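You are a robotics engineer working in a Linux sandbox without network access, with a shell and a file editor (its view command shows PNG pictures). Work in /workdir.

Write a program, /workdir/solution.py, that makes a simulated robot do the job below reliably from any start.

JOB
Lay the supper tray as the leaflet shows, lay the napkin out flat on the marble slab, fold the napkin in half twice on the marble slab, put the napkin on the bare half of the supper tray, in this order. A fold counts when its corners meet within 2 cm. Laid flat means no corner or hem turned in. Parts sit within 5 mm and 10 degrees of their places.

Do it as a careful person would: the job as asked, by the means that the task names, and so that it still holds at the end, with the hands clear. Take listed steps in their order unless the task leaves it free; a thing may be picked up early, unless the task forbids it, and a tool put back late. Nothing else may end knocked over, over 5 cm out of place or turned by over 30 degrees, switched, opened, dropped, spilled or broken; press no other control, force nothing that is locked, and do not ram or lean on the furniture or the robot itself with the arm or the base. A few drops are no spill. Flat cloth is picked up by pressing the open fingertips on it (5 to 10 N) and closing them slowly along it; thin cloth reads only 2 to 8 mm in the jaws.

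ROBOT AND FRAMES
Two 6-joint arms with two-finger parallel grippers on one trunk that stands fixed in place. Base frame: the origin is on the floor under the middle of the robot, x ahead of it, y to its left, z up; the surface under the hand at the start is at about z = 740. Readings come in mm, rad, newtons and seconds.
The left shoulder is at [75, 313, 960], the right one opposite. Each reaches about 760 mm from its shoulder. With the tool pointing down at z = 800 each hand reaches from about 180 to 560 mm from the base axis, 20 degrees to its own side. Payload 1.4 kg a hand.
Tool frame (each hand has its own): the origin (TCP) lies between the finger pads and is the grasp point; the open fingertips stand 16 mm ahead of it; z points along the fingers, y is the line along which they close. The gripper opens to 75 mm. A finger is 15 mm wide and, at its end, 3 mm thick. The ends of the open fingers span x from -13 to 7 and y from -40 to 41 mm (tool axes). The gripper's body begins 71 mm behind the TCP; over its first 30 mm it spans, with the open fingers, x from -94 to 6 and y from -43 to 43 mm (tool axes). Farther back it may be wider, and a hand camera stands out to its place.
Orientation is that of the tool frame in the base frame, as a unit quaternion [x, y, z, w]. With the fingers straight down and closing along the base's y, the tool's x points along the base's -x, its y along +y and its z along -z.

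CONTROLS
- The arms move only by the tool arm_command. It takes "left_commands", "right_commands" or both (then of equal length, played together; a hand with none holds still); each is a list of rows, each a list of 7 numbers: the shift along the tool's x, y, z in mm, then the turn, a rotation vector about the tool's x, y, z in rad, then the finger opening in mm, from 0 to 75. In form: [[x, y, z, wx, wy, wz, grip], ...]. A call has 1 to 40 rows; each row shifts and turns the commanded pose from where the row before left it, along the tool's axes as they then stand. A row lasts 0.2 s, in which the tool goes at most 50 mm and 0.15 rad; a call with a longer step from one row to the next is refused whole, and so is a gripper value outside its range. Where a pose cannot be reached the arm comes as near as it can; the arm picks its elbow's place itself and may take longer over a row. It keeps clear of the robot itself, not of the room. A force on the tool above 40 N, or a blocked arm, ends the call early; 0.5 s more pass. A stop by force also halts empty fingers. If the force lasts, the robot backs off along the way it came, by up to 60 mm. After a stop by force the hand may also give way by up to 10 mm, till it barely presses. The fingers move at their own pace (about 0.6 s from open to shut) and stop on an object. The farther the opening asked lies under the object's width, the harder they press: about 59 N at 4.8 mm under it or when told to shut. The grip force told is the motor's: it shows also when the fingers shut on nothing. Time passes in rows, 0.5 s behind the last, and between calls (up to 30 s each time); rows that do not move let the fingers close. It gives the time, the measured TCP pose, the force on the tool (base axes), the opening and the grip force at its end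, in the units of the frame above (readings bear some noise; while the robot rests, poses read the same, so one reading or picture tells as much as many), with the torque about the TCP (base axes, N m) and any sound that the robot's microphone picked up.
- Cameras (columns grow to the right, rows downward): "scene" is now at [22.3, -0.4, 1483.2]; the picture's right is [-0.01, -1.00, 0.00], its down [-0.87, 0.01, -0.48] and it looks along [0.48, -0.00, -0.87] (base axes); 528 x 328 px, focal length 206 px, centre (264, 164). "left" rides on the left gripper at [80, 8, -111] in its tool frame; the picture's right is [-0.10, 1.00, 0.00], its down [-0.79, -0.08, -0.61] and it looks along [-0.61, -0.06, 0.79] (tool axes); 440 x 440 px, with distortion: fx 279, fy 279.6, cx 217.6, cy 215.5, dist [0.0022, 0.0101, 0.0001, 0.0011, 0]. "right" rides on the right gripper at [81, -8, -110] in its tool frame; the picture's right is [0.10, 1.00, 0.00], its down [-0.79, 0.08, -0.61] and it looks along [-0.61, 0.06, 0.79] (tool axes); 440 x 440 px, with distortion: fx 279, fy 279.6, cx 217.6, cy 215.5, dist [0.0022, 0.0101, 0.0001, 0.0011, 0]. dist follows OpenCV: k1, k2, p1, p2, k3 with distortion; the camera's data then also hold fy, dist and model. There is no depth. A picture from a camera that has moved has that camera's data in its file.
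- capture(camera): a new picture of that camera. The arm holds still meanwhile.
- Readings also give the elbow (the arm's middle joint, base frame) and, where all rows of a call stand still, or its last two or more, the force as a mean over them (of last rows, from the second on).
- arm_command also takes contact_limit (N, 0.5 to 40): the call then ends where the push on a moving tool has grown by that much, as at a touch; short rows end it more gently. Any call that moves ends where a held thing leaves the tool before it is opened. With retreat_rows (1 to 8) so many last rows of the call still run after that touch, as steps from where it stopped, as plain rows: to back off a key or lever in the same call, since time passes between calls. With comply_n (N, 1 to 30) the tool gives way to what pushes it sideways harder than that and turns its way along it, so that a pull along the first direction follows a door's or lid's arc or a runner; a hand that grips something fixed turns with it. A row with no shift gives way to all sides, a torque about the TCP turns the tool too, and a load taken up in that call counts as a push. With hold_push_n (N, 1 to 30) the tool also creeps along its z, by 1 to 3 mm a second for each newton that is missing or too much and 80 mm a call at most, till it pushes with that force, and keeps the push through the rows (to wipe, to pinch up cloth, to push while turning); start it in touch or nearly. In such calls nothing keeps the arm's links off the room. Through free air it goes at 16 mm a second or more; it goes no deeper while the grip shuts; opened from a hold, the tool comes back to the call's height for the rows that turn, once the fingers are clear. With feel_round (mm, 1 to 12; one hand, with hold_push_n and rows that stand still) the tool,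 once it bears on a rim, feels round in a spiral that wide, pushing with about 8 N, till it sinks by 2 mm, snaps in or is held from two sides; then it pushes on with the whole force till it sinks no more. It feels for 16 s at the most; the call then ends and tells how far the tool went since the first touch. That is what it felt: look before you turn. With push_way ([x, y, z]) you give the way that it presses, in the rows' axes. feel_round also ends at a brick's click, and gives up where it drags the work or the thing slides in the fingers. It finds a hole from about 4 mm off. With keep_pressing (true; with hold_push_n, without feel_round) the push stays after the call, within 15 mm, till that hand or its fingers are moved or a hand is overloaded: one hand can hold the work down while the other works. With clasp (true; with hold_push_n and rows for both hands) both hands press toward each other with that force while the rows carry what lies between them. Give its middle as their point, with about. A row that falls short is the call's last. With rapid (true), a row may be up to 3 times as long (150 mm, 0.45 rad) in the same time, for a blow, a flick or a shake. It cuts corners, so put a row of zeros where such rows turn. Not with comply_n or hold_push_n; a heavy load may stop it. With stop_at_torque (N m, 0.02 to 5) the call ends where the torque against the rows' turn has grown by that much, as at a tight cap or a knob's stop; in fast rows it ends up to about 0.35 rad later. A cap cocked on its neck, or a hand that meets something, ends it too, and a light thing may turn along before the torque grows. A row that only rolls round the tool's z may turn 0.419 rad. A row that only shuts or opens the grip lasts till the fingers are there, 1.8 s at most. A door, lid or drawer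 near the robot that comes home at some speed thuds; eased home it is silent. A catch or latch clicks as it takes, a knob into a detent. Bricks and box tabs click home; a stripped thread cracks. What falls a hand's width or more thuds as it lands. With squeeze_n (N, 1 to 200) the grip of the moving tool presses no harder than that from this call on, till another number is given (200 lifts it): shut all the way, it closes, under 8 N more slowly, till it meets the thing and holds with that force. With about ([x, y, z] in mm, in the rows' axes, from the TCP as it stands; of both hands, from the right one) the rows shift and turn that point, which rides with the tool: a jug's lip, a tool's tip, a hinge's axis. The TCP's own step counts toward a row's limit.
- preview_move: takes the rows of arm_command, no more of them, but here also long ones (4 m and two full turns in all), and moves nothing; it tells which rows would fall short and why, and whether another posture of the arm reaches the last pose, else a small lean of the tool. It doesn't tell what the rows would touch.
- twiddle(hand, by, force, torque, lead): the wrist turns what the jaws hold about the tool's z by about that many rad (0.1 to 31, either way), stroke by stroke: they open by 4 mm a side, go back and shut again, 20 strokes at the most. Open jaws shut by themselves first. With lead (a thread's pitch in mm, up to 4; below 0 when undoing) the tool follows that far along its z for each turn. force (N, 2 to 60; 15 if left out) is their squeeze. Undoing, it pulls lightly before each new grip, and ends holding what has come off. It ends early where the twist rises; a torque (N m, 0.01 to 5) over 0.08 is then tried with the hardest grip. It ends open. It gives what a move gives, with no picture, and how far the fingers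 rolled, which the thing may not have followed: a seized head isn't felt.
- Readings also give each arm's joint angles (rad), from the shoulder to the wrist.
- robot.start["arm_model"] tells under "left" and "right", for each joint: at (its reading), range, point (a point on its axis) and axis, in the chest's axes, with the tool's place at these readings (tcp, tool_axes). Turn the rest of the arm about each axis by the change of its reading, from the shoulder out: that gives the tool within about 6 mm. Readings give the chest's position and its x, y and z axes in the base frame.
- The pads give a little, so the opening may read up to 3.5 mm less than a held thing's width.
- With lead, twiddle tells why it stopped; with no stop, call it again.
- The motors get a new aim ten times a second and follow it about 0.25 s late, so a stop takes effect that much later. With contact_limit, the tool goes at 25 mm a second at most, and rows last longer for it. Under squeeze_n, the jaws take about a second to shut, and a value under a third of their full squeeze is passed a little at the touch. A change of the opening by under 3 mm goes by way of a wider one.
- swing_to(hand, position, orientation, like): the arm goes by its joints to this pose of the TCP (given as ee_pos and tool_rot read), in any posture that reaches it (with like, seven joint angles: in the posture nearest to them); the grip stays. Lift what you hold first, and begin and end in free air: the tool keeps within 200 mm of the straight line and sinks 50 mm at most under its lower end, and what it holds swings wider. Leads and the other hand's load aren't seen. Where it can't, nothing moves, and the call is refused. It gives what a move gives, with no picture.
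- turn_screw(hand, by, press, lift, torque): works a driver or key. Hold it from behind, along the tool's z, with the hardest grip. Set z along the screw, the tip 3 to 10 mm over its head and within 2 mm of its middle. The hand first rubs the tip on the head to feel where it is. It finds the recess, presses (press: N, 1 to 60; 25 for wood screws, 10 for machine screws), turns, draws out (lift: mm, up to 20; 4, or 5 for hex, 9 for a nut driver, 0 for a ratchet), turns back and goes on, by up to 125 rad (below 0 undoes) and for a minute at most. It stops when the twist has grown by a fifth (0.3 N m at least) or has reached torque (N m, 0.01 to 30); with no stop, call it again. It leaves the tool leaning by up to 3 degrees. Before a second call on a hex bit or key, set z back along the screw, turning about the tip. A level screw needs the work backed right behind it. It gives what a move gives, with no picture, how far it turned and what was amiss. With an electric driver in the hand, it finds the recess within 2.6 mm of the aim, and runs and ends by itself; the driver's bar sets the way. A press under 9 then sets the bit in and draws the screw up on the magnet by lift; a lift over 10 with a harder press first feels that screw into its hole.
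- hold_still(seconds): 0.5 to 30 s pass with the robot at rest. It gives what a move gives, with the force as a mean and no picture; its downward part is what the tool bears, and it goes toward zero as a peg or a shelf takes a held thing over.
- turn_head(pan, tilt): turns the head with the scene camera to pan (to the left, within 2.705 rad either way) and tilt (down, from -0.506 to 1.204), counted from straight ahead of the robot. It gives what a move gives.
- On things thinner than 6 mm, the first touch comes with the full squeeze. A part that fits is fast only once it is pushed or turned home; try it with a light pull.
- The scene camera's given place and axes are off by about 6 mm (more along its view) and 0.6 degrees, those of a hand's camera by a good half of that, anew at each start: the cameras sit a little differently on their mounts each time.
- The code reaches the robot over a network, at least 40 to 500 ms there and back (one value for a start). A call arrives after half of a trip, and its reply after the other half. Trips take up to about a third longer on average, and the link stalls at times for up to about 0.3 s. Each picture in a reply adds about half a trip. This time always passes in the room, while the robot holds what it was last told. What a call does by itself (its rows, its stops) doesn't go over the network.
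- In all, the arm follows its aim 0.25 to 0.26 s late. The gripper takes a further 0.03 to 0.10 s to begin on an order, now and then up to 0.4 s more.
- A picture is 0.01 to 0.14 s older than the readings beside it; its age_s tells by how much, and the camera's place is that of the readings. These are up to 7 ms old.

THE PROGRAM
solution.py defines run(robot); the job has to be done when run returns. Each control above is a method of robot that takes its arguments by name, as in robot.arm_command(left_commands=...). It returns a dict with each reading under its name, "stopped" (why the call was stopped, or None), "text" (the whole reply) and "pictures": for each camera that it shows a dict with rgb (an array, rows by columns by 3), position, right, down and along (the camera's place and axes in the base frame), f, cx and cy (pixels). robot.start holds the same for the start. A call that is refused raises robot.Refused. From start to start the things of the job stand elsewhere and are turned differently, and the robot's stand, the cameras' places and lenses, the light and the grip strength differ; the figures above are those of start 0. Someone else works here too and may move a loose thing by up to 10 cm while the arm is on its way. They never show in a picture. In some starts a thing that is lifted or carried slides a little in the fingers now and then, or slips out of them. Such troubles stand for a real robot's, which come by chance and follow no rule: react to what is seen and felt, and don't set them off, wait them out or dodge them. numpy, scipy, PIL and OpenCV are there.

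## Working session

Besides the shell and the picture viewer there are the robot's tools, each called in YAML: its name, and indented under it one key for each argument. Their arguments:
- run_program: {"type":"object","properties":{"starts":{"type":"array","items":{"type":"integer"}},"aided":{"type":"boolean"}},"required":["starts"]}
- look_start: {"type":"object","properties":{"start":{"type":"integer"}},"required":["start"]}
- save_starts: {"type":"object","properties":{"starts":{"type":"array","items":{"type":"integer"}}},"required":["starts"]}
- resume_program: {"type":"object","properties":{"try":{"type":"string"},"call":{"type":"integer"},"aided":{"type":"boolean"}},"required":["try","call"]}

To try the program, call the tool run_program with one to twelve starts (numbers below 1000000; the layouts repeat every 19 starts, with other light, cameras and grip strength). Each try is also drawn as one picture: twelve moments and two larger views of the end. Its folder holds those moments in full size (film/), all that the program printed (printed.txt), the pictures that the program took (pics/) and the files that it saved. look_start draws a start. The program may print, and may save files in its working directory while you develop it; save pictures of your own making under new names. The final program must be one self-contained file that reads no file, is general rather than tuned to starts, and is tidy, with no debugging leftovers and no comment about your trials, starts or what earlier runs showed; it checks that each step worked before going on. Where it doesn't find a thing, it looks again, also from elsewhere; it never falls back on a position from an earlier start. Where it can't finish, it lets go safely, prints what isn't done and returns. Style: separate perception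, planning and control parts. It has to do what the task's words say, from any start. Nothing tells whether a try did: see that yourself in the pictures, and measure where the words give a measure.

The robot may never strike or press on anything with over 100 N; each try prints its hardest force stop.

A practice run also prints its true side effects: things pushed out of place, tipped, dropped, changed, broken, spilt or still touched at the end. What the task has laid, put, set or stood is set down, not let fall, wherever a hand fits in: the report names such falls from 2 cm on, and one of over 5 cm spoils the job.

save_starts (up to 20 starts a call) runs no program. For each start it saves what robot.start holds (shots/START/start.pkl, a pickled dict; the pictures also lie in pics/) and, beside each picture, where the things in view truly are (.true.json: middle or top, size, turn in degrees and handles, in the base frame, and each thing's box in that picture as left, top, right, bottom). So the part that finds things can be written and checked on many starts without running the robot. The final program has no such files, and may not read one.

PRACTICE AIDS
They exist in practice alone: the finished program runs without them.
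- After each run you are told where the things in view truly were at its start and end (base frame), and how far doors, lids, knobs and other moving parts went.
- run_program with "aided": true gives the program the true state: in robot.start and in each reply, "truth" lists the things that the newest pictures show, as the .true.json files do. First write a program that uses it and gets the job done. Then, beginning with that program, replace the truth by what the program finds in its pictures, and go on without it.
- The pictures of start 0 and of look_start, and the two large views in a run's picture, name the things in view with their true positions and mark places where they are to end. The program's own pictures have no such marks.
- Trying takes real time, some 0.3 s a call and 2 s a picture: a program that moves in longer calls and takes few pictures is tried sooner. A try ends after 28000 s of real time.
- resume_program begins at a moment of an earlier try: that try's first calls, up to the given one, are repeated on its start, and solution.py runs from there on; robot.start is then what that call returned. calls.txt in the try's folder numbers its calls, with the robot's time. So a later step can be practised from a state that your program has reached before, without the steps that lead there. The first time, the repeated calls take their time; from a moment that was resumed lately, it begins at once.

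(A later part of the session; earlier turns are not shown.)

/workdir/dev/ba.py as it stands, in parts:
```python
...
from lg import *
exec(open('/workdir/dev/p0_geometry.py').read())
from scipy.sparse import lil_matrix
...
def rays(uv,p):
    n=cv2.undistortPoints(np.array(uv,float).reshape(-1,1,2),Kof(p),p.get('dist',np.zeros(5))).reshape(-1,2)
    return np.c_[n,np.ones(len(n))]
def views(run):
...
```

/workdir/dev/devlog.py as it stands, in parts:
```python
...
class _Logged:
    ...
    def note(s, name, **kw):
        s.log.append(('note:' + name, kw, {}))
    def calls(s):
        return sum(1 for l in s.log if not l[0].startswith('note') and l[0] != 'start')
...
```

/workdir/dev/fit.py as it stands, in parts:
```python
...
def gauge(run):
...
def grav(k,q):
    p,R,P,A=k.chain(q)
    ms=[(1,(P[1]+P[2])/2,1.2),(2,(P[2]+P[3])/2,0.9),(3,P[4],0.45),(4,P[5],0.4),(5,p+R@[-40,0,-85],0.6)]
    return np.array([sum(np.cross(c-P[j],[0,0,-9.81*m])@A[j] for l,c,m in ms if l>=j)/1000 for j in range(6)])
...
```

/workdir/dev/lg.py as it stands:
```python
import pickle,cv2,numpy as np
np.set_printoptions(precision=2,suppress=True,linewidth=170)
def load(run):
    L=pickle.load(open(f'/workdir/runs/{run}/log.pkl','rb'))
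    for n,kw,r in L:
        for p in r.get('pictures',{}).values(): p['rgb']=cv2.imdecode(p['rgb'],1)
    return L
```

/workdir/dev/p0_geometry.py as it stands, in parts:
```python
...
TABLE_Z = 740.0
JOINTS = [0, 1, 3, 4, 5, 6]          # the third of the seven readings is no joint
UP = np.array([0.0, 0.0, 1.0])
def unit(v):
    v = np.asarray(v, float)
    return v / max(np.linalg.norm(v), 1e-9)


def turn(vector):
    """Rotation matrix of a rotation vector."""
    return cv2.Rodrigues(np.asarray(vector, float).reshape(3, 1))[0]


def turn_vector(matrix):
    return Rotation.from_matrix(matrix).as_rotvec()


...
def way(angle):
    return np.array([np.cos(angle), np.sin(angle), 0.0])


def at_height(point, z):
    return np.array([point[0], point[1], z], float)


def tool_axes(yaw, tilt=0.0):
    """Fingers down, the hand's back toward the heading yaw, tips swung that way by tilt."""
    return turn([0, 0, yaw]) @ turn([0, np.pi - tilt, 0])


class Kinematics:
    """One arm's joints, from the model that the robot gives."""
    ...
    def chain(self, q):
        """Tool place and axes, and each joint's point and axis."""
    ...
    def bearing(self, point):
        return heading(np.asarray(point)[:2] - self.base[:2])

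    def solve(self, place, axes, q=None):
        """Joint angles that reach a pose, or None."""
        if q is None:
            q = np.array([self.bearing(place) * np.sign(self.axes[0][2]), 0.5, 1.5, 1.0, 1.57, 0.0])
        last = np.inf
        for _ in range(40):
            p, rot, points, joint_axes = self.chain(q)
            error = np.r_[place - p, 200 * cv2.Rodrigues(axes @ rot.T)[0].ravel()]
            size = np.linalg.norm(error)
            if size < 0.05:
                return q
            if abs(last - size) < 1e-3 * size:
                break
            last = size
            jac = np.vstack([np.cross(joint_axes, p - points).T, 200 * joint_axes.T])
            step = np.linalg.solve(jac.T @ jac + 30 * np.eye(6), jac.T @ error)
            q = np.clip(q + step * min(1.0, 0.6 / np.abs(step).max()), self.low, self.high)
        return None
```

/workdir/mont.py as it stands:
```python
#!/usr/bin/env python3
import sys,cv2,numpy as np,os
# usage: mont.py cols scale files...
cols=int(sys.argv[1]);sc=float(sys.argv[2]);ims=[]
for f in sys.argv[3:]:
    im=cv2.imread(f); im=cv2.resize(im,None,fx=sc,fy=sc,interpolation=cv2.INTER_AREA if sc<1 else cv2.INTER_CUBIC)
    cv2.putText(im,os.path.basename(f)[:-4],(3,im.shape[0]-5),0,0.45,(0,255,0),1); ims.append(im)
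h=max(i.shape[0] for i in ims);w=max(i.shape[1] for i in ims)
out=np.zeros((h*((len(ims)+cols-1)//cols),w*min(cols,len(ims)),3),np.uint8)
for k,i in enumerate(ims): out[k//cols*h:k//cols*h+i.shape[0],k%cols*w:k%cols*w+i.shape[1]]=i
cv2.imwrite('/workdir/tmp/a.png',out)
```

```bash
cd /workdir && cat > dev/fit2.py <<'E'
import sys; sys.path.insert(0,'/workdir/dev')
from fit import *
runs=sys.argv[1:];n=len(runs)*2;rows=[];y=[];k_=0;wt=[]
for run in runs:
    st,V,slab=gauge(run)
    for side in('left','right'):
        k=Kinematics(st,side);prev=None
        for v in V:
            if v['side']!=side: continue
            dq=np.clip((v['cmd']-v['q'])/.007,-1,1)
            if v['n']<300 or np.abs(v['cmd']-v['q']).max()>.06: continue
            p,R,P,A=k.chain(v['q']);c=v['c']
            Jj=np.vstack([np.cross(A,c-P).T,A.T*200])*np.pi/180
            Jc=np.block([[R,np.zeros((3,3))],[np.zeros((3,3)),R*200*np.pi/180]])
            g=grav(k,v['q']); own=np.zeros((6,15*n)); own[:,15*k_:15*k_+15]=np.hstack([Jj,np.vstack([np.eye(3),np.zeros((3,3))]),Jc])
            rows.append(np.hstack([own,Jj*g,Jj*dq,Jj*np.tanh(g/.05)]));y.append(np.r_[v['c2']-c,200*turn_vector(v['R2']@v['R'].T)]);wt.append(g)
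        k_+=1
Am=np.vstack(rows);y=np.hstack(y);print('g',np.mean(wt,0),np.std(wt,0))
for m in (0,6,12,18):
    B=Am[:,:15*n+m];w=np.ones(len(y))
    for _ in range(6):
        x=np.linalg.solve(B.T@(B*w[:,None])+np.diag(([1]*3+[.03]*3+[.001]*3+[.03]*3+[2]*3)*n+[.1]*m),B.T@(y*w));e=y-B@x;w=1/(1+(e/1.5)**2)
    print(m,1.48*np.median(np.abs(e.reshape(-1,6)),0),x[15*n:].round(3))
    if m==12: print(x[:15*n].reshape(n,15).round(1))
E
python3 dev/fit2.py 004_start11 004_start6 004_start0 004_start12
python3 - <<'E'
import sys; sys.path.insert(0,'/workdir/dev')
from ba import *
L,V=views('004_start11')
out=[]
for lo,hi in((70,80),(-5,5)):
    a=np.array([v['p']['rgb'] for v in V if v['side']=='left' and lo<v['open']<hi]).mean(0)
    out.append(np.uint8(255*(a[160:]/255)**.5))
cv2.imwrite('tmp/a.png',cv2.resize(np.vstack(out),None,fx=2,fy=2,interpolation=cv2.INTER_CUBIC)[...,::-1])
E
```

```text
g [ 0.    6.82  4.94  0.38 -0.   -0.  ] [0.   2.29 0.34 0.29 0.07 0.  ]
0 [0.58 0.84 0.82 0.68 0.68 0.72] []
6 [0.6  0.83 0.71 0.71 0.45 0.71] [ 0.    0.03 -0.03  0.62  0.53  0.23]
12 [0.45 0.5  0.55 0.6  0.32 0.37] [ 0.    0.04 -0.01  0.49 -0.28  0.03 -0.2  -0.08 -0.05 -0.09 -0.14 -0.1 ]
[[  0.2  -0.6   0.   -1.3   0.7   2.2  -4.7   1.8  -1.    1.2  -1.1   1.4   0.2  -0.1  -0. ]
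 [  0.6  -0.6  -0.1   0.4   2.2   1.4   1.9   2.9  -2.5  -3.7  -0.2   2.6   0.2  -0.1   0. ]
 [  0.2  -0.8   0.4   4.7  -0.1  -1.2  22.1   0.8  -5.6  -1.8   0.6   3.7   0.3  -0.   -0. ]
 [  0.4  -0.3   0.2   0.5   1.8  -1.7   2.6   4.   -2.9  -0.3   1.6   3.4  -0.2  -0.1  -0.1]
 [ -0.8  -0.6   0.6  -3.6  -1.4  -1.5 -13.5  -3.5   0.8  -0.2  -2.2   0.8  -0.2  -0.1   0.1]
 [ -0.2  -0.5  -0.2   1.4   0.7  -3.1   1.9   3.1  -5.7  -4.    1.8  -4.1  -0.2   0.1  -0.1]
 [ -0.5  -0.6   0.1  -3.5  -0.8   5.2 -16.8   0.7   0.4   2.   -4.8  -0.5  -0.1  -0.4   0.1]
 [ -0.3  -0.6   0.6   0.6   0.1  -0.7   1.7   1.6  -2.2   1.1   2.5  -0.9  -0.2  -0.2  -0.1]]
18 [0.45 0.51 0.59 0.57 0.31 0.37] [ 0.    0.05 -0.05  0.43 -0.55  0.02 -0.2  -0.08 -0.05 -0.09 -0.13 -0.1   0.   -0.63  0.42  0.07  0.04  0.39]
```

View /workdir/tmp/a.png

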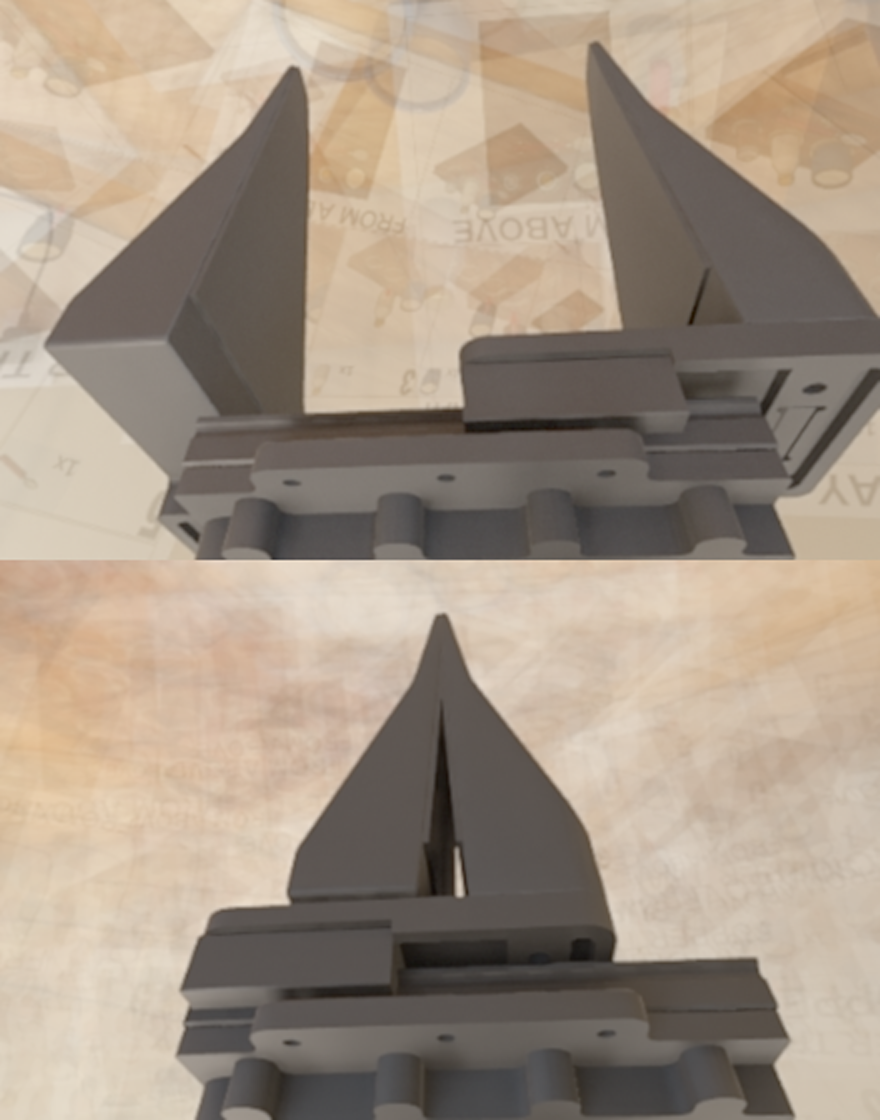

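save_starts:
  starts: [20,21,22,23,24,25,26,27,28,29,30,31,32,33,34,35,36,37]

```text
shots/20: start.pkl, pics/000_scene.true.json, pics/000_right.true.json, pics/000_left.true.json
shots/21: start.pkl, pics/000_scene.true.json, pics/000_right.true.json, pics/000_left.true.json
shots/22: start.pkl, pics/000_scene.true.json, pics/000_right.true.json, pics/000_left.true.json
shots/23: start.pkl, pics/000_scene.true.json, pics/000_right.true.json, pics/000_left.true.json
shots/24: start.pkl, pics/000_scene.true.json, pics/000_right.true.json, pics/000_left.true.json
shots/25: start.pkl, pics/000_scene.true.json, pics/000_right.true.json, pics/000_left.true.json
shots/26: start.pkl, pics/000_scene.true.json, pics/000_right.true.json, pics/000_left.true.json
shots/27: start.pkl, pics/000_scene.true.json, pics/000_right.true.json, pics/000_left.true.json
shots/28: start.pkl, pics/000_scene.true.json, pics/000_right.true.json, pics/000_left.true.json
shots/29: start.pkl, pics/000_scene.true.json, pics/000_right.true.json, pics/000_left.true.json
shots/30: start.pkl, pics/000_scene.true.json, pics/000_right.true.json, pics/000_left.true.json
shots/31: start.pkl, pics/000_scene.true.json, pics/000_right.true.json, pics/000_left.true.json
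shots/32: start.pkl, pics/000_scene.true.json, pics/000_right.true.json, pics/000_left.true.json
shots/33: start.pkl, pics/000_scene.true.json, pics/000_right.true.json, pics/000_left.true.json
shots/34: start.pkl, pics/000_scene.true.json, pics/000_right.true.json, pics/000_left.true.json
shots/35: start.pkl, pics/000_scene.true.json, pics/000_right.true.json, pics/000_left.true.json
shots/36: start.pkl, pics/000_scene.true.json, pics/000_right.true.json, pics/000_left.true.json
shots/37: start.pkl, pics/000_scene.true.json, pics/000_right.true.json, pics/000_left.true.json
```

```bash
cd /workdir && cat > tmp/t.py <<'E'
import sys; sys.path.insert(0,'/workdir/dev')
from ba import *
np.set_printoptions(precision=3)
mount={}
VV=sum([views(f'004_start{s}')[1] for s in (6,11)],[])
for side in('left','right'):
    W=[v for v in VV if v['side']==side]
    c=np.array([v['tR'].T@(v['c']-v['tp']) for v in W]);r=np.array([turn_vector(v['tR'].T@v['R']) for v in W])
    print(side,c.mean(0),c.std(0),r.mean(0),r.std(0)); mount[side]=(c.mean(0),turn(r.mean(0)))
def tips(rgb):
    g=cv2.resize(rgb[...,0].astype(np.float32),None,fx=4,fy=4,interpolation=cv2.INTER_CUBIC);g=cv2.GaussianBlur(g,(0,0),2)
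    m=cv2.morphologyEx(np.uint8(g<75),cv2.MORPH_OPEN,np.ones((5,5)));m[:600]=0
    n,l=cv2.connectedComponents(m[:1000]);o=[]
    for cols in(slice(440,560),slice(1250,1360)):
        b=np.bincount(l[999,cols],minlength=2);b[0]=0;ys,xs=np.nonzero(l==b.argmax());t=ys<ys.min()+10
        o.append([(xs[t].mean()+.5)/4-.5,ys.min()/4-.5])
    return np.array(o)
for side in('left','right'):
    T=[]
    for s in range(38):
        p=pickle.load(open(f'shots/{s}/start.pkl','rb'))['pictures'][side];T.append(tips(p['rgb']))
    T=np.array(T);d=T[:,1]-T[:,0];ok=(np.abs(d[:,1]-np.median(d[:,1]))<3)&(np.abs(d[:,0]-np.median(d[:,0]))<15);print(ok.sum(),T[ok].mean(0).ravel(),T[ok].std(0).ravel(),d[ok].mean(0),d[ok].std(0))
    c,R=mount[side];r=rays(T[ok].mean(0),p)@R.T
    for k,y in((0,-38.9),(1,38.9)): print(c+r[k]*(y-c[1])/r[k][1], c+r[k]*(16-c[2])/r[k][2])
# finger vertices from open/closed stereo (start 11 left)
c,R=mount['left'];c=c+[1.2,-1.1,1.4]
for a,b,sg in [((296,66),(440,614),-1),((243,135),(411,690),-1),((72,298),(300,845),-1),((47,344),(289,892),-1),((595,42),(446,614),1),((655,108),(472,684),1),((826,246),(588,832),1),((461,345),(208,915),1),((806,490),(612,955),1)]:
    ra=(rays([[a[0]/2,a[1]/2+160]],p)@R.T)[0];rb=(rays([[b[0]/2,b[1]/2-280+160]],p)@R.T)[0]
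    t=np.linalg.lstsq(np.c_[ra,-rb],[0,sg*37.5,0],rcond=None)[0];print(c+rb*t[1])
E
python3 tmp/t.py
```

```text
left [  81.201    7.017 -109.642] [0.692 0.589 0.261] [-0.496 -0.548  1.602] [0.001 0.001 0.001]
right [  81.62    -8.122 -111.296] [0.523 0.889 0.277] [-0.533 -0.484  1.416] [0.001 0.001 0.001]
31 [143.649 188.347 293.636 174.976] [4.27  3.896 5.105 4.104] [149.988 -13.371] [5.317 0.895]
[  7.78  -38.9    13.553] [  6.321 -39.812  16.   ]
[ 6.159 38.9   16.874] [ 6.678 38.68  16.   ]
2 [106.2   149.5   292.476 182.125] [1.639 0.    0.656 0.625] [186.276  32.625] [0.982 0.625]
[ 41.791 -38.9   -30.575] [ 18.811 -56.659  16.   ]
[ 9.072 38.9   17.012] [ 9.644 38.529 16.   ]
[ 7.    -0.342 13.21 ]
[  5.746  -6.967 -14.788]
[  9.372 -22.724 -55.442]
[  8.396 -23.183 -62.82 ]
[ 6.823  1.18  13.255]
[  8.475   6.32  -17.661]
[  4.269  23.09  -52.508]
[  7.    -35.331 -64.942]
[-24.775  28.071 -58.595]
```

```bash
cd /workdir && cat >> dev/p0_geometry.py <<'E'


class ArmModel:
    """Where a hand and its camera truly are at given motor angles.

    The 15 errors are joint offsets, a shift of the base, and a shift and turn of the camera."""

    SPREAD = np.r_[np.radians([0.6, 0.4, 0.4, 3, 3, 3]), 20, 20, 8, 3.5, 3.5, 3.5, np.radians([0.25] * 3)]
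    BACKLASH = np.radians([0.2, 0.08, 0.05, 0.09, 0.14, 0.1])

    def __init__(self, start, side):
        self.side, self.kin = side, Kinematics(start, side)
        picture = start["pictures"][side]
        self.mount_place = self.kin.tool.T @ (picture["position"] - self.kin.tcp)
        self.mount_axes = self.kin.tool.T @ camera_axes(picture)
        self.errors = np.zeros(15)

    def pose(self, q):
        place, axes = self.kin.pose(q + self.errors[:6])
        return place + self.errors[6:9], axes

    def solve(self, place, axes, near=None):
        """Motor angles for a true pose, or None."""
        return self.kin.solve(place - self.errors[6:9], axes, near, self.errors[:6])

    def mount(self):
        return self.mount_place + self.errors[9:12], turn(self.errors[12:]) @ self.mount_axes

    def camera(self, q):
        (place, axes), (offset, mount) = self.pose(q), self.mount()
        return place + axes @ offset, axes @ mount

    def camera_jacobian(self, q):
        """Shift and turn of the camera for a change of each error."""
        place, axes, points, joint_axes = self.kin.chain(q + self.errors[:6])
        jac = np.zeros((6, 15))
        jac[:3, :6] = np.cross(joint_axes, place + axes @ self.mount()[0] - points).T
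        jac[3:, :6], jac[:3, 6:9], jac[:3, 9:12], jac[3:, 12:] = joint_axes.T, np.eye(3), axes, axes
        return jac


def camera_axes(picture):
    return turn(turn_vector(np.array([picture["right"], picture["down"], picture["along"]]).T))


FINGERTIP = np.array([6.5, 1.7, 15.5])      # of the shut finger on the tool's +y side
FINGER_SECTIONS = [(16, -3, 7, 2.5), (-16, -30, 8, 6.5), (-53, -70, 8, 23), (-70, -90, 8, 25)]  # z, x from, x to, thickness


def hand_hulls(opening):
    """Convex pieces of the gripper in tool axes: two for each finger, then the body."""
    hulls = []
    for side in (-1, 1):
        for pair in zip(FINGER_SECTIONS, FINGER_SECTIONS[1:]):
            hulls.append([[x, side * (opening / 2 + y), z] for z, x0, x1, thick in pair
                          for x in (x0, x1) for y in (0, thick)])
    hulls.append([[x, y, z] for x in (-92, -12) for y in (-48, 48) for z in (-62, -130)])
    hulls.append([[x, y + opening / 2, z] for x in (-12, 8) for y in (-37, 26) for z in (-62, -75)])
    return [np.array(h, float) for h in hulls]
E
python3 - <<'E'
s=open('/workdir/dev/p0_geometry.py').read()
s=s.replace("def solve(self, place, axes, q=None):","def solve(self, place, axes, q=None, offsets=0.0):").replace("p, rot, points, joint_axes = self.chain(q)\n","p, rot, points, joint_axes = self.chain(q + offsets)\n")
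open('/workdir/dev/p0_geometry.py','w').write(s)
E
cat > dev/p1_views.py <<'E'


# ======================================================================================
# Perception: pictures and calibration
# ======================================================================================

class Grid:
    """A level raster; rows run along x, columns along y."""

    def __init__(self, low, high, step=1.0):
        self.low, self.step = np.asarray(low, float)[:2], step
        self.shape = tuple(np.ceil((np.asarray(high)[:2] - self.low) / step).astype(int))

    def points(self, z=TABLE_Z):
        x, y = np.indices(self.shape) * self.step + self.low[:, None, None]
        return np.stack([x, y, np.full(self.shape, z)], -1)

    def place(self, pixels):
        return np.asarray(pixels, float)[..., ::-1] * self.step + self.low

    def pixel(self, places):
        return ((np.asarray(places)[..., :2] - self.low) / self.step)[..., ::-1]


def sample(image, pixels, outside=0):
    """The image's values at pixels of any shape."""
    flat = np.asarray(pixels, np.float32).reshape(-1, 2)
    padded = np.resize(flat, (len(flat) // 512 + 1, 512, 2))
    values = cv2.remap(image, padded, None, cv2.INTER_LINEAR, borderValue=(outside,) * 4)
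    return values.reshape(-1, *image.shape[2:])[:len(flat)].reshape(np.shape(pixels)[:-1] + image.shape[2:])


def disc(radius):
    return cv2.getStructuringElement(cv2.MORPH_ELLIPSE, (2 * int(radius) + 1,) * 2)


def blur(image, sigma):
    return cv2.GaussianBlur(np.asarray(image, np.float32), (0, 0), sigma)


class View:
    """A hand camera's picture and where it was taken from."""

    def __init__(self, picture, model, q, opening):
        self.rgb = np.ascontiguousarray(picture["rgb"])
        self.matrix = np.array([[picture["f"], 0, picture["cx"]],
                                [0, picture.get("fy", picture["f"]), picture["cy"]], [0, 0, 1]])
        self.dist = np.array(picture.get("dist", np.zeros(5)), float)
        self.model, self.q, self.opening = model, q, opening
        self.slack = np.zeros(6)
        self.locate()

    def locate(self):
        self.tool = self.model.pose(self.q + self.slack)
        self.place, self.axes = self.model.camera(self.q + self.slack)

    def project(self, points):
        local = (np.asarray(points) - self.place) @ self.axes
        depth = np.maximum(local[..., 2], 1.0)
        x, y = local[..., 0] / depth, local[..., 1] / depth
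        k1, k2, p1, p2 = self.dist[:4]
        r2 = x * x + y * y
        near = r2 < 4
        radial = 1 + near * (k1 * r2 + k2 * r2 * r2)
        u = x * radial + near * (2 * p1 * x * y + p2 * (r2 + 2 * x * x))
        v = y * radial + near * (p1 * (r2 + 2 * y * y) + 2 * p2 * x * y)
        return np.stack([u, v], -1) * self.matrix.diagonal()[:2] + self.matrix[:2, 2]

    def local_rays(self, pixels):
        flat = cv2.undistortPoints(np.array(pixels, float).reshape(-1, 1, 2), self.matrix, self.dist)
        return np.c_[flat.reshape(-1, 2), np.ones(len(flat))].reshape(np.shape(pixels)[:-1] + (3,))

    def on_level(self, pixels, z=TABLE_Z):
        rays = self.local_rays(pixels) @ self.axes.T
        return self.place + rays * ((z - self.place[2]) / np.minimum(rays[..., 2:], -1e-3))

    def free(self, margin=2):
        """1 where the picture shows something else than the own gripper."""
        mask = np.zeros(self.rgb.shape[:2], np.uint8)
        for hull in hand_hulls(self.opening):
            pixels = self.project(hull @ self.tool[1].T + self.tool[0])
            cv2.fillConvexPoly(mask, cv2.convexHull(np.int32(np.round(pixels))), 1)
        return 1 - cv2.dilate(mask, disc(margin))


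def find_fingertips(views):
    """Pixels of the two open fingertips: the fingers stay dark while the background changes."""
    zoom = 4
    bright = np.max([blur(v.rgb[..., 0], 0.6) for v in views], 0)
    view, tips = views[0], []
    for side in (-1, 1):
        tip = (FINGERTIP + [0, view.opening / 2, 0]) * [1, side, 1]
        left, top = np.int32(view.project(view.tool[0] + view.tool[1] @ tip)) - 30
        patch = cv2.resize(bright[top:top + 80, left:left + 60], None, fx=zoom, fy=zoom, interpolation=cv2.INTER_CUBIC)
        labels, _ = ndimage.label(patch < (np.percentile(patch, 4) + np.percentile(patch, 65)) / 2)
        rows, columns = np.nonzero(labels == np.bincount(labels[-1], minlength=2)[1:].argmax() + 1)
        if len(rows) > 1000 and rows.min() > 0:
            pixel = np.array([columns[rows < rows.min() + 10].mean() + 0.5, rows.min()]) / zoom - 0.5
            tips.append((tip, view.local_rays(pixel + [left, top])))
    return tips


class Calibration:
    """Finds both arms' errors from the table's texture in overlapping pictures, and from the fingertips."""

    SLACK = np.radians([0.12, 0.08, 0.08, 0.15, 0.15, 0.15])

    def __init__(self, models):
        self.models, self.views, self.tips = list(models), [], {}
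        self.features, self.pairs, self.rays = [], [], []
        self.sift = cv2.SIFT_create(1200, contrastThreshold=0.01)

    def add(self, view):
        middle = view.on_level([220, 130])
        grid = Grid(np.maximum(middle[:2] - 380, [150, -2000]), np.minimum(middle[:2] + 380, [800, 2000]))
        if min(grid.shape) < 100:
            return
        points = grid.points()
        pixels = view.project(points)
        smooth = blur(view.rgb, 1.5)
        red = (smooth[..., 0] > 1.9 * smooth[..., 1]) & (smooth[..., 2] > 0.55 * smooth[..., 1])
        usable = view.free(16) & (cv2.dilate(np.uint8(red | (smooth.max(2) < 50)), disc(7)) == 0)
        mask = (sample(usable, pixels) > 0) & (np.linalg.norm(points - view.place, axis=2) < 2 * (view.place[2] - TABLE_Z))
        grey = sample(cv2.cvtColor(view.rgb, cv2.COLOR_RGB2GRAY), pixels)
        keys, codes = self.sift.detectAndCompute(grey, cv2.erode(np.uint8(mask), disc(5)))
        if len(keys) < 20:
            return
        places = grid.place([k.pt for k in keys])
        rays = view.local_rays(view.project(np.c_[places, np.full(len(places), TABLE_Z)]))
        for index, (other_places, other_rays, other_codes) in enumerate(self.features):
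            found = np.array([(a.queryIdx, a.trainIdx) for a, b in cv2.BFMatcher().knnMatch(codes, other_codes, k=2)
                              if a.distance < 0.78 * b.distance
                              and np.abs(places[a.queryIdx] - other_places[a.trainIdx]).max() < 110])
            if len(found) >= 12:
                _, good = cv2.findHomography(places[found[:, 0]], other_places[found[:, 1]], cv2.RANSAC, 1.6)
                found = found[good.ravel() > 0]
            if len(found) >= 12:
                for a, b in found[::len(found) // 50 + 1]:
                    self.pairs.append((len(self.views), index))
                    self.rays.append((rays[a], other_rays[b]))
        self.views.append(view)
        self.features.append((places, rays, codes))

    def solve(self, scales=(30, 15, 8, 4, 2, 1.2, 0.8, 0.6, 0.6, 0.6)):
        """Refines the errors; gives the median mismatch in pixels."""
        pairs, rays = np.array(self.pairs), np.array(self.rays)
        spread = np.concatenate([ArmModel.SPREAD] * 2 + [self.SLACK] * len(self.views))
        for scale in scales:
            state = np.concatenate([m.errors for m in self.models] + [v.slack for v in self.views])
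            miss, jac = self._match_terms(pairs, rays)
            weight = np.repeat(1 / (1 + (miss ** 2).sum(1) / scale ** 2), 2) / 0.6
            rows, misses = [jac * weight[:, None], np.diag(1 / spread)], [miss.ravel() * weight, state / spread]
            for index, model in enumerate(self.models):
                own, own_jac = numeric_jacobian(lambda errors: self._own_terms(model, errors), model.errors,
                                                1e-3 * ArmModel.SPREAD)
                rows.append(np.pad(own_jac, ((0, 0), (15 * index, len(state) - 15 * index - 15))))
                misses.append(own)
            rows = np.vstack(rows)
            state = state - np.linalg.solve(rows.T @ rows, rows.T @ np.concatenate(misses))
            for model, errors in zip(self.models, state[:30].reshape(2, 15)):
                model.errors = errors
            for view, slack in zip(self.views, state[30:].reshape(-1, 6)):
                view.slack = slack
                view.locate()
        return float(np.median(np.linalg.norm(miss, axis=1)))

    def _match_terms(self, pairs, rays):
        """How far apart the two rays of each match meet the table, and the derivatives of that."""
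        count = len(self.views)
        chain = np.zeros((count, 6, 30 + 6 * count))
        for index, view in enumerate(self.views):
            first, camera = 15 * self.models.index(view.model), view.model.camera_jacobian(view.q)
            chain[index, :, first:first + 15] = camera
            chain[index, :, 30 + 6 * index:36 + 6 * index] = camera[:, :6]
        origins = np.array([v.place for v in self.views])[pairs]
        ways = np.einsum("nkij,nkj->nki", np.array([v.axes for v in self.views])[pairs], rays)
        reach = ways * (TABLE_Z - origins[..., 2:]) / ways[..., 2:]
        flatten = np.eye(3)[:2] - (ways[..., :2] / ways[..., 2:])[..., None] * UP
        local = np.concatenate([flatten, np.cross(reach[:, :, None], flatten)], -1)
        pixel = ((reach ** 2).sum(2) / -reach[..., 2]).mean(1) / self.views[0].matrix[0, 0]
        jac = np.zeros((len(pairs), 2, count, 6))
        jac[np.arange(len(pairs)), :, pairs[:, 0]] = local[:, 0]
        jac[np.arange(len(pairs)), :, pairs[:, 1]] = -local[:, 1]
        hits = (origins + reach)[..., :2]
        jac = (jac / pixel[:, None, None, None]).reshape(-1, 6 * count) @ chain.reshape(6 * count, -1)
        return (hits[:, 0] - hits[:, 1]) / pixel[:, None], jac

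    def _own_terms(self, model, errors):
        """The fingertips show where they should, and the hand is near its reading at the start."""
        kept, model.errors = model.errors, errors
        terms = [(model.pose(model.kin.at)[0] - model.kin.tcp) / 5.0]
        place, axes = model.mount()
        for tip, ray in self.tips.get(model.side, []):
            local = (tip - place) @ axes
            terms.append((local[:2] / local[2] - ray[:2]) / 0.002)
        model.errors = kept
        return np.concatenate(terms)


def numeric_jacobian(function, x, steps):
    value = function(x)
    return value, np.array([(function(x + d) - value) / s for d, s in zip(np.diag(steps), steps)]).T
E
cat > tmp/t.py <<'E'
import sys,time; sys.path.insert(0,'/workdir/dev')
from fit import *
exec(open('/workdir/dev/p1_views.py').read())
for run in ('004_start11','004_start6','004_start0','004_start12'):
  st,V,slab=gauge(run)
  for off in (0,9):
    M={s:ArmModel(st,s) for s in('left','right')};cal=Calibration(M.values());t=time.time()
    for v in V: v['qq']=v['q']-ArmModel.BACKLASH*np.clip((v['cmd']-v['q'])/.007,-1,1)
    for s,n in(('left',9),('right',7)):
        W=[View(v['p'],M[s],v['qq'],v['open']) for v in V if v['side']==s]
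        cal.tips[s]=find_fingertips([w for w in W if w.opening>70])
        for w in W[off:off+n]: cal.add(w)
    e=cal.solve()
    W=[v for v in V if v['n']>300]
    A=np.array([M[v['side']].camera(v['qq'])[0] for v in W]);B=np.array([v['c2'] for v in W])
    a=(A-A.mean(0))@[1,1j,0];b=(B-B.mean(0))@[1,1j,0];k=(b@a.conj())/(a@a.conj());d=a*k/abs(k)-b
    print(run,len(cal.pairs),[len(t) for t in cal.tips.values()],round(e,2),'scale',abs(k).round(4),'yaw',np.angle(k,deg=True).round(2),'shift',(A-B).mean(0),'rms',d.real.std().round(2),d.imag.std().round(2),(A-B)[:,2].std().round(2),'mount',M['left'].errors[9:12],M['right'].errors[9:12],round(time.time()-t,1))
E
python3 tmp/t.py
```

```text
004_start11 3193 [2, 2] 0.2 scale 0.9993 yaw 0.24 shift [ 0.28 -1.02  0.01] rms 0.77 0.74 1.03 mount [ 1.19 -0.71  1.37] [-4.26  1.44  2.19] 2.5
004_start11 2662 [2, 2] 0.2 scale 0.9969 yaw 0.15 shift [ 0.41 -1.16  0.1 ] rms 0.88 1.08 0.9 mount [ 1.37 -0.67  1.48] [-3.98  1.44  2.6 ] 2.4
004_start6 3309 [2, 2] 0.21 scale 0.9997 yaw -0.07 shift [-1.59  0.21 -0.04] rms 0.71 0.74 0.62 mount [-1.69  1.19  3.53] [0.14 3.52 5.27] 2.1
004_start6 2736 [2, 2] 0.22 scale 0.9966 yaw 0.06 shift [-1.22  0.54  0.44] rms 0.63 1.07 0.8 mount [-1.79  1.64  3.62] [0.54 3.72 4.93] 2.1
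004_start0 2753 [2, 2] 0.24 scale 0.9965 yaw 0.26 shift [ 0.89 -0.73 -0.28] rms 1.34 1.31 2.15 mount [ 1.33 -2.96  1.96] [-2.02  0.32 -2.45] 2.2
004_start0 2773 [2, 2] 0.27 scale 0.9947 yaw 0.27 shift [ 0.73 -1.32  0.16] rms 1.38 1.74 2.41 mount [ 1.28 -3.48  1.68] [-2.16  0.48 -2.62] 2.0
004_start12 2475 [2, 2] 0.27 scale 0.9994 yaw 0.29 shift [ 2.58 -1.92  0.03] rms 1.03 1.16 1.71 mount [ 5.25 -4.78 -0.71] [ 2.84  2.32 -1.43] 2.1
004_start12 2906 [2, 2] 0.31 scale 1.0091 yaw 0.35 shift [ 3.07 -1.86 -1.78] rms 1.29 2.84 1.78 mount [ 5.29 -4.65 -0.24] [ 2.72  1.51 -0.49] 2.2
```

```bash
cd /workdir && cat > dev/p6_control.py <<'E'


# ======================================================================================
# Control: one arm
# ======================================================================================

class Trouble(Exception):
    """A step could not be done as planned."""


class Arm:
    """Moves one arm along paths of motor angles, making up for the joints' friction."""

    def __init__(self, robot, side):
        self.robot, self.side, self.model = robot, side, ArmModel(robot.start, side)
        self.friction = np.radians([0.4, 1.3, 1.1, 1.2, 0.9, 0.9])    # how far each joint trails its command
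        self.q, self.lag = self.model.kin.at, np.zeros(6)
        self.commanded, self.grip = None, 75.0
        self.read(robot.start)
        self.aim = self.q

    def read(self, reply, path=()):
        for q in [*path, np.array(reply[f"{self.side}_joint angles"])[JOINTS]]:
            self.lag, self.q = np.clip(self.lag + q - self.q, -ArmModel.BACKLASH, ArmModel.BACKLASH), q
        self.opening = reply[f"{self.side}_opening"]
        self.force = np.array(reply.get(f"{self.side}_mean force", reply[f"{self.side}_wrist_force"]))
        self.stopped = reply.get("stopped")

    def pose(self):
        return self.model.pose(self.q - self.lag)

    def look(self):
        picture = self.robot.capture(camera=self.side)["pictures"][self.side]
        return View(picture, self.model, self.q - self.lag, self.opening)

    def sync(self):
        """Sets the commanded pose, which is unknown at the start and after a stop, to the measured one."""
        kin = self.model.kin
        self.aim = np.clip(self.q, kin.low, kin.high)
        place, axes = self.commanded = kin.pose(self.aim)
        try:
            self.read(self.robot.swing_to(hand=self.side, position=place.tolist(),
                                          orientation=Rotation.from_matrix(axes).as_quat().tolist(),
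                                          like=np.insert(self.aim, 2, 0.0).tolist()))
            return True
        except self.robot.Refused:
            return False

    def rows(self, commands, grips):
        rows = []
        for q, grip in zip(commands, grips):
            (start, start_axes), (end, end_axes) = self.commanded, self.model.kin.pose(q)
            spin = turn_vector(start_axes.T @ end_axes)
            count = int(max(np.linalg.norm(end - start) / 49, np.linalg.norm(spin) / 0.147)) + 1
            for step in range(count):
                shift = (start_axes @ turn(spin * step / count)).T @ (end - start) / count
                rows.append([*shift.tolist(), *(spin / count).tolist(), float(grip)])
            self.commanded = end, end_axes
        return rows

    def send(self, commands, grips=None, path=(), **options):
        """Plays motor commands; tells whether all of them ran."""
        grips = np.broadcast_to(self.grip if grips is None else grips, len(commands))
        known = self.commanded is not None or self.sync()
        rows = self.rows(np.clip(commands, self.model.kin.low, self.model.kin.high), grips)
        self.grip = float(grips[-1])
        for first in range(0, len(rows), 40):
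            reply = self.robot.arm_command(**{f"{self.side}_commands": rows[first:first + 40]}, **options)
            self.read(reply, path)
            if self.stopped or "out of reach" in reply["text"]:
                self.commanded, self.aim = None, self.q
                return False
        if not known:
            self.commanded = None
        return True

    def follow(self, path, grips=None, **options):
        """Follows a path, each joint's command leading by its friction, and comes to rest at its end."""
        path = np.array(path)
        commands, side = [], np.zeros(6)
        for before, q in zip(np.vstack([self.q, path]), path):
            side = np.clip(side + (q - before) / 0.003, -1, 1)
            commands.append(q + 0.85 * side * self.friction)
        commands += [commands[-1], path[-1]]
        if np.ndim(grips):
            grips = np.r_[grips, grips[-1], grips[-1]]
        done = self.send(commands, grips, path[:-1], **options)
        if done:
            self.aim = path[-1]
        return done

    def settle(self, tolerance=1.2, tries=4):
        """Nudges the joints until the hand is at its aim."""
        lead = np.full(6, 0.7)
        for _ in range(tries):
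            if np.linalg.norm(self.model.pose(self.aim)[0] - self.pose()[0]) < tolerance:
                break
            before, miss = self.q, self.aim - self.q + self.lag
            side = np.sign(miss) * (np.abs(miss) > [0.0012, 0.0012, 0.0015, 0.002, 0.003, 0.008])
            self.send([self.aim + side * (lead * self.friction + ArmModel.BACKLASH)] * 2 + [self.aim])
            left = (self.aim - self.q + self.lag) * side
            lead = np.clip(lead + np.where(np.abs(self.q - before) < 0.0012, 0.2 * np.abs(side), left / self.friction), 0.3, 2)
        return np.linalg.norm(self.model.pose(self.aim)[0] - self.pose()[0])
E
cat > dev/x_base.py <<'E'

def straight(model,q,place,axes,step=30):
    p0,R0=model.pose(q); w=turn_vector(R0.T@axes); n=int(max(np.linalg.norm(place-p0),np.linalg.norm(w)*300)/step)+1; path=[]
    for i in range(1,n+1):
        q=model.solve(p0+(place-p0)*i/n,R0@turn(w*i/n),q)
        if q is None: return None
        path.append(q)
    return path
def joint_line(model,q0,q1,step=40):
    ps=[model.pose(q0+(q1-q0)*t) for t in np.linspace(0,1,5)]
    L=4*max(max(np.linalg.norm(a[0]-b[0]),330*np.linalg.norm(turn_vector(a[1].T@b[1]))) for a,b in zip(ps,ps[1:]))
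    n=int(L/step)+1
    return [q0+(q1-q0)*i/n for i in range(1,n+1)]
SURVEY={'right':[(45,300,1000,0,0,75),(30,400,930,60,0,75),(60,380,1000,-20,15,0),(75,380,960,-70,0,75),(55,330,900,20,-20,0),(15,280,1000,40,0,75),(0,260,1000,0,0,75)],
 'left':[(70,250,1010,0,0,0),(60,400,1000,-10,12,0),(45,400,950,-75,0,75),(30,250,1010,0,0,0),(15,380,1000,0,15,0),(-5,400,930,70,0,75),(-25,250,1010,0,0,0),(-45,400,950,50,0,75),(-25,340,890,0,-15,75),(10,330,990,-60,0,75)]}
def polar(arm,b,r,z,roll,tilt):
    b=np.radians(b);return at_height(arm.model.kin.base+r*way(b),z),tool_axes(b+np.radians(roll),np.radians(tilt))
def goto(arm,p,R,grip=None,step=40):
    q=arm.model.solve(np.array(p,float),R)
    if q is None: P('unreachable',p); return False
    ok=arm.follow(joint_line(arm.model,arm.aim,q,step),grip)
    if not ok: P('short',p,arm.stopped)
    return ok
def P(*a):
    print(DEV.calls(),*a,file=open('out.txt','a'))
def survey(robot):
    A={s:Arm(robot,s) for s in('left','right')}; cal=Calibration([a.model for a in A.values()])
    goto(A['left'],*polar(A['left'],*SURVEY['left'][0][:5]),0)
    for s,poses in SURVEY.items():
        a=A[s];W=[]
        for ps in poses:
            goto(a,*polar(a,*ps[:5]),ps[5]); P(s,np.degrees(a.q-a.aim),a.pose()[0]-a.model.pose(a.aim)[0]); W.append(a.look()); cal.add(W[-1])
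        cal.tips[s]=find_fingertips([w for w in W if w.opening>70])
    P('cal',cal.solve(),len(cal.pairs))
    DEV.note('models',**{s:dict(errors=a.model.errors) for s,a in A.items()})
    for a in A.values(): P(np.degrees(a.model.errors[:6]),a.model.errors[6:12])
    return A
def truth(): return {t['name']:t for t in DEV.truth}
E
cat > dev/x_close.py <<'E'

def run(robot):
    T=truth(); A=survey(robot); L,R=A['left'],A['right']
    tray=np.array(T['supper tray']['centre']); slab=at_height(tray+[15,330,0],740)
    def shot(a,tgt,roll,tilt,d,grip=75):
        Rm=tool_axes(a.model.kin.bearing(tgt)+np.radians(roll),np.radians(tilt))
        p=np.array(tgt)-Rm@(np.array([80,0,-110])+unit([-.45,0,.89])*d)
        if goto(a,p,Rm,grip):
            e=a.pose()[0]-a.model.pose(a.aim)[0];n=DEV.calls();s=a.settle();P('shot',tgt,e,DEV.calls()-n,round(s,1),np.degrees(a.q-a.lag-a.aim));a.look()
    for n in('pudding cup','cream bottle','cinnamon shaker','pudding spoon'):
        c=T[n]['centre']
        for roll,tilt,d in((0,0,220),(-60,25,270),(60,-15,220)): shot(L,c,roll,tilt,d)
    goto(L,*polar(L,0,300,950,0,0))
    shot(L,slab+[250,-130,60],10,20,250,75)
    goto(L,[330,100,900],tool_axes(0),75)
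    for roll,tilt,d in((0,10,230),(-30,20,200),(0,0,270)): shot(R,tray+[100,0,0],roll,tilt,d)
    goto(R,*polar(R,30,300,950,0,0))
    shot(R,[330,100,950],20,55,330,0)
    goto(L,[330,100,900],tool_axes(-1.9),75);R.look()
E
cat dev/p0_geometry.py dev/p1_views.py dev/p6_control.py dev/x_base.py dev/x_close.py dev/devlog.py > solution.py
```

```text
(no output)
```

run_program:
  starts: [11,15]
  aided: true

```text
start 11: the program ran to its end; ended at 172 s after 124 calls; force stops 0; side effects: none; picture: runs/006_start11/film.png
truly, at the start (base frame, mm): pudding cup middle [420.0, 357.0, 767.0], turned 3.0 degrees; cream bottle middle [449.0, 534.0, 790.0], turned -136.0 degrees; cinnamon shaker middle [380.0, 345.0, 755.0], turned -173.0 degrees; pudding spoon middle [290.0, 473.0, 765.0], turned -90.0 degrees; napkin middle [382.0, 163.0, 758.0], its own corners [[403.0, 241.0, 741.0], [413.0, 116.0, 741.0], [347.0, 61.0, 741.0], [270.0, 209.0, 741.0]], 32% lying open; marble slab top [415.0, 180.0, 740.0], turned -90.0 degrees; bare half of the supper tray top [336.0, -150.0, 748.0], turned -90.0 degrees; supper tray middle [400.0, -150.0, 752.0], turned -90.0 degrees; serving board middle [385.0, 470.0, 750.0], turned -90.0 degrees
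truly, at the end (base frame, mm): pudding cup middle [420.0, 357.0, 767.0], turned 3.0 degrees; cream bottle middle [449.0, 534.0, 790.0], turned -136.0 degrees; cinnamon shaker middle [380.0, 345.0, 755.0], turned -173.0 degrees; pudding spoon middle [290.0, 473.0, 765.0], turned -90.0 degrees; napkin middle [382.0, 163.0, 758.0], its own corners [[403.0, 241.0, 741.0], [413.0, 116.0, 741.0], [347.0, 61.0, 741.0], [270.0, 209.0, 741.0]], 32% lying open; marble slab top [415.0, 180.0, 740.0], turned -90.0 degrees; supper tray middle [400.0, -150.0, 752.0], turned -90.0 degrees; serving board middle [385.0, 470.0, 750.0], turned -90.0 degrees; supper tray leaflet middle [747.0, 217.0, 873.0], turned -93.0 degrees
truly, parts that move: left lid clip turns from 0 (shut) to 70 (open) degrees: 70 at the start, 70 to 70 on the way, 70 at the end
real time 161 cpu 4

start 15: the program ran to its end; ended at 194 s after 123 calls; force stops 0; side effects: none; picture: runs/006_start15/film.png
truly, at the start (base frame, mm): pudding cup middle [411.0, 411.0, 773.0], turned -178.0 degrees; cream bottle middle [351.0, 653.0, 759.0], turned -8.0 degrees; cinnamon shaker middle [379.0, 508.0, 779.0], turned 56.0 degrees; pudding spoon middle [249.0, 541.0, 765.0], turned -99.0 degrees; napkin middle [332.0, 213.0, 758.0], its own corners [[353.0, 291.0, 741.0], [363.0, 166.0, 741.0], [297.0, 111.0, 741.0], [219.0, 259.0, 741.0]], 32% lying open; bare half of the supper tray top [286.0, -100.0, 748.0], turned -90.0 degrees; serving board middle [342.0, 522.0, 750.0], turned -99.0 degrees; supper tray middle [350.0, -100.0, 752.0], turned -90.0 degrees
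truly, at the end (base frame, mm): pudding cup middle [360.0, 394.0, 767.0], turned -118.0 degrees; cream bottle middle [351.0, 653.0, 759.0], turned -8.0 degrees; cinnamon shaker middle [379.0, 508.0, 779.0], turned 56.0 degrees; pudding spoon middle [249.0, 541.0, 765.0], turned -99.0 degrees; napkin middle [332.0, 213.0, 758.0], its own corners [[353.0, 291.0, 741.0], [363.0, 166.0, 741.0], [297.0, 111.0, 741.0], [219.0, 259.0, 741.0]], 32% lying open; marble slab top [365.0, 230.0, 740.0], turned -90.0 degrees; bare half of the supper tray top [286.0, -100.0, 748.0], turned -90.0 degrees; supper tray middle [350.0, -100.0, 752.0], turned -90.0 degrees; supper tray leaflet middle [677.0, 274.0, 873.0], turned -87.0 degrees; serving board middle [342.0, 522.0, 750.0], turned -99.0 degrees
truly, parts that move: left lid clip turns from 0 (shut) to 70 (open) degrees: 70 at the start, 70 to 70 on the way, 70 at the end
real time 173 cpu 4
```

```bash
cd /workdir; cat runs/005_start11/out.txt; ls runs/005_start11/pics/*.png | tail -n +21 | xargs -n1 basename | xargs
```

```text
cat: runs/005_start11/out.txt: No such file or directory
ls: cannot access 'runs/005_start11/pics/*.png': No such file or directory
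basename: missing operand
Try 'basename --help' for more information.
```

```bash
cd /workdir; cat runs/006_start11/out.txt; ./mont.py 4 1 $(ls runs/006_start11/pics/*.png | tail -n +21 | sed -n '1p;2p;4p;5p;9p;10p;11p;13p;15p;17p;18p') $(ls runs/006_start15/pics/*.png | tail -n +21 | sed -n 4p)
```

```text
4 right [-0.1  0.3  0.6 -0.6 -0.1  0.6] [ 0.6  0.3 -4.7]
6 right [ 0.1 -0.3  0.5  0.3  0.1  0.5] [-4.8 -0.1  0.5]
8 right [ 0.1  0.7 -0.3  0.4 -0.5 -0.7] [-0.7 -0.3 -3.5]
10 right [-0.1  0.1 -0.2  0.2  0.2 -0.6] [ 2.8 -1.3  0.1]
11 unreachable [249.4 -29.8 900. ]
11 right [-0.1  0.1 -0.2  0.2  0.2 -0.6] [ 2.8 -1.3  0.1]
13 right [-0.   0.7 -0.4  0.   0.1  0.6] [ 1.9  1.6 -1.8]
15 right [ 0.   0.7 -0.1 -0.   0.3 -0.6] [ 0.6 -0.  -2.2]
17 left [ 0.1  0.3 -0.  -0.3  0.2 -0.4] [ 1.   1.8 -1.9]
19 left [-0.2 -0.4  0.1  0.3  0.1  0.3] [-4.1 -0.5  2.8]
21 left [-0.2  0.1 -0.4  0.5 -0.2  0.6] [-1.6  0.9  1.5]
23 left [ 0.2  0.6 -0.3 -0.6 -0.1 -0.5] [ 3.8  2.3 -1.8]
25 left [-0.2 -0.1  1.  -0.2 -0.2 -0.2] [-3.8  1.3 -4. ]
27 left [-0.1 -0.2  0.1  0.1 -0.2 -0.9] [-1.3  2.1  1. ]
29 left [-0.   0.5 -0.5 -0.3 -0.1  0.9] [ 3.8 -1.9 -0.6]
31 left [-0.2 -0.3  0.6 -0.3 -0.3 -1. ] [ 0.3  3.9 -0.2]
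33 left [ 0.2 -0.2  0.7  0.5  0.   1.3] [-5.4 -1.7  0.4]
35 left [ 0.1  0.   0.2 -1.1  0.4  1. ] [ 3.5 -1.2 -1.3]
36 cal 0.21317800587916283 2490
36 [ 0.5 -0.2 -0.3 -0.8  0.6  2.2] [-4.3  0.2 -3.2  1.5 -0.5  2. ]
36 [ 0.5  0.2 -0.1  0.3  2.1  1.4] [-0.5  1.6 -1.  -3.4  1.6  2.5]
41 shot [420.0, 357.0, 767.0] [-2.9 -1.4  0.7] 4 1.0 [ 0.1  0.2 -0.   0.   0.2 -0.4]
46 shot [420.0, 357.0, 767.0] [-1.9 -0.3 -2.9] 3 0.8 [ 0.1  0.  -0.   0.  -0.   0.2]
51 shot [420.0, 357.0, 767.0] [-1.2  2.   0.5] 3 0.6 [-0.1 -0.   0.1 -0.  -0.2 -0.2]
57 shot [449.0, 534.0, 790.0] [ 0.8 -0.8  3. ] 4 0.8 [-0.1  0.2 -0.2  0.2 -0.1  0.2]
63 shot [449.0, 534.0, 790.0] [-1.9 -2.3 -6.5] 4 5.5 [-0.3  0.5  0.2  0.1  0.2 -0.1]
64 unreachable [448.9 537.7 878.4]
69 shot [380.0, 345.0, 755.0] [-3.6  3.5 -2.6] 4 0.8 [-0.   0.1  0.   0.1 -0.   0. ]
74 shot [380.0, 345.0, 755.0] [-2.1 -0.6 -2.2] 3 0.2 [ 0.1 -0.   0.  -0.1  0.1  0.3]
80 shot [380.0, 345.0, 755.0] [ 0.1  1.7 -1.1] 4 2.0 [-0.3 -0.  -0.1 -0.1 -0.  -0.2]
86 shot [290.0, 473.0, 765.0] [-2.2 -3.3 -2.6] 4 0.8 [-0.   0.2 -0.1 -0.  -0.   0.3]
92 shot [290.0, 473.0, 765.0] [-0.4  1.6 -2.9] 4 4.5 [-0.3  1.  -0.   0.   0.2  0.4]
97 shot [290.0, 473.0, 765.0] [-1.9  0.9 -0.9] 3 0.5 [-0.1 -0.1  0.  -0.  -0.1 -0.1]
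99 unreachable [597.1  65.  895.1]
105 shot [ 500. -150.  752.] [-3.7 -6.3 -2.2] 4 0.4 [-0.1 -0.   0.1 -0.1 -0.2 -0.3]
111 shot [ 500. -150.  752.] [-3.5 -3.  -6.3] 4 2.6 [-0.1 -0.   0.3  0.1  0.1  0.2]
117 shot [ 500. -150.  752.] [0.5 0.8 4.1] 4 2.1 [ 0.3  0.   0.1  0.1 -0.  -0. ]
121 shot [330, 100, 950] [-0.  -1.2 -0.8] 1 0.3 [ 0.1  0.2 -0.3  0.4  0.4  0.3]
```

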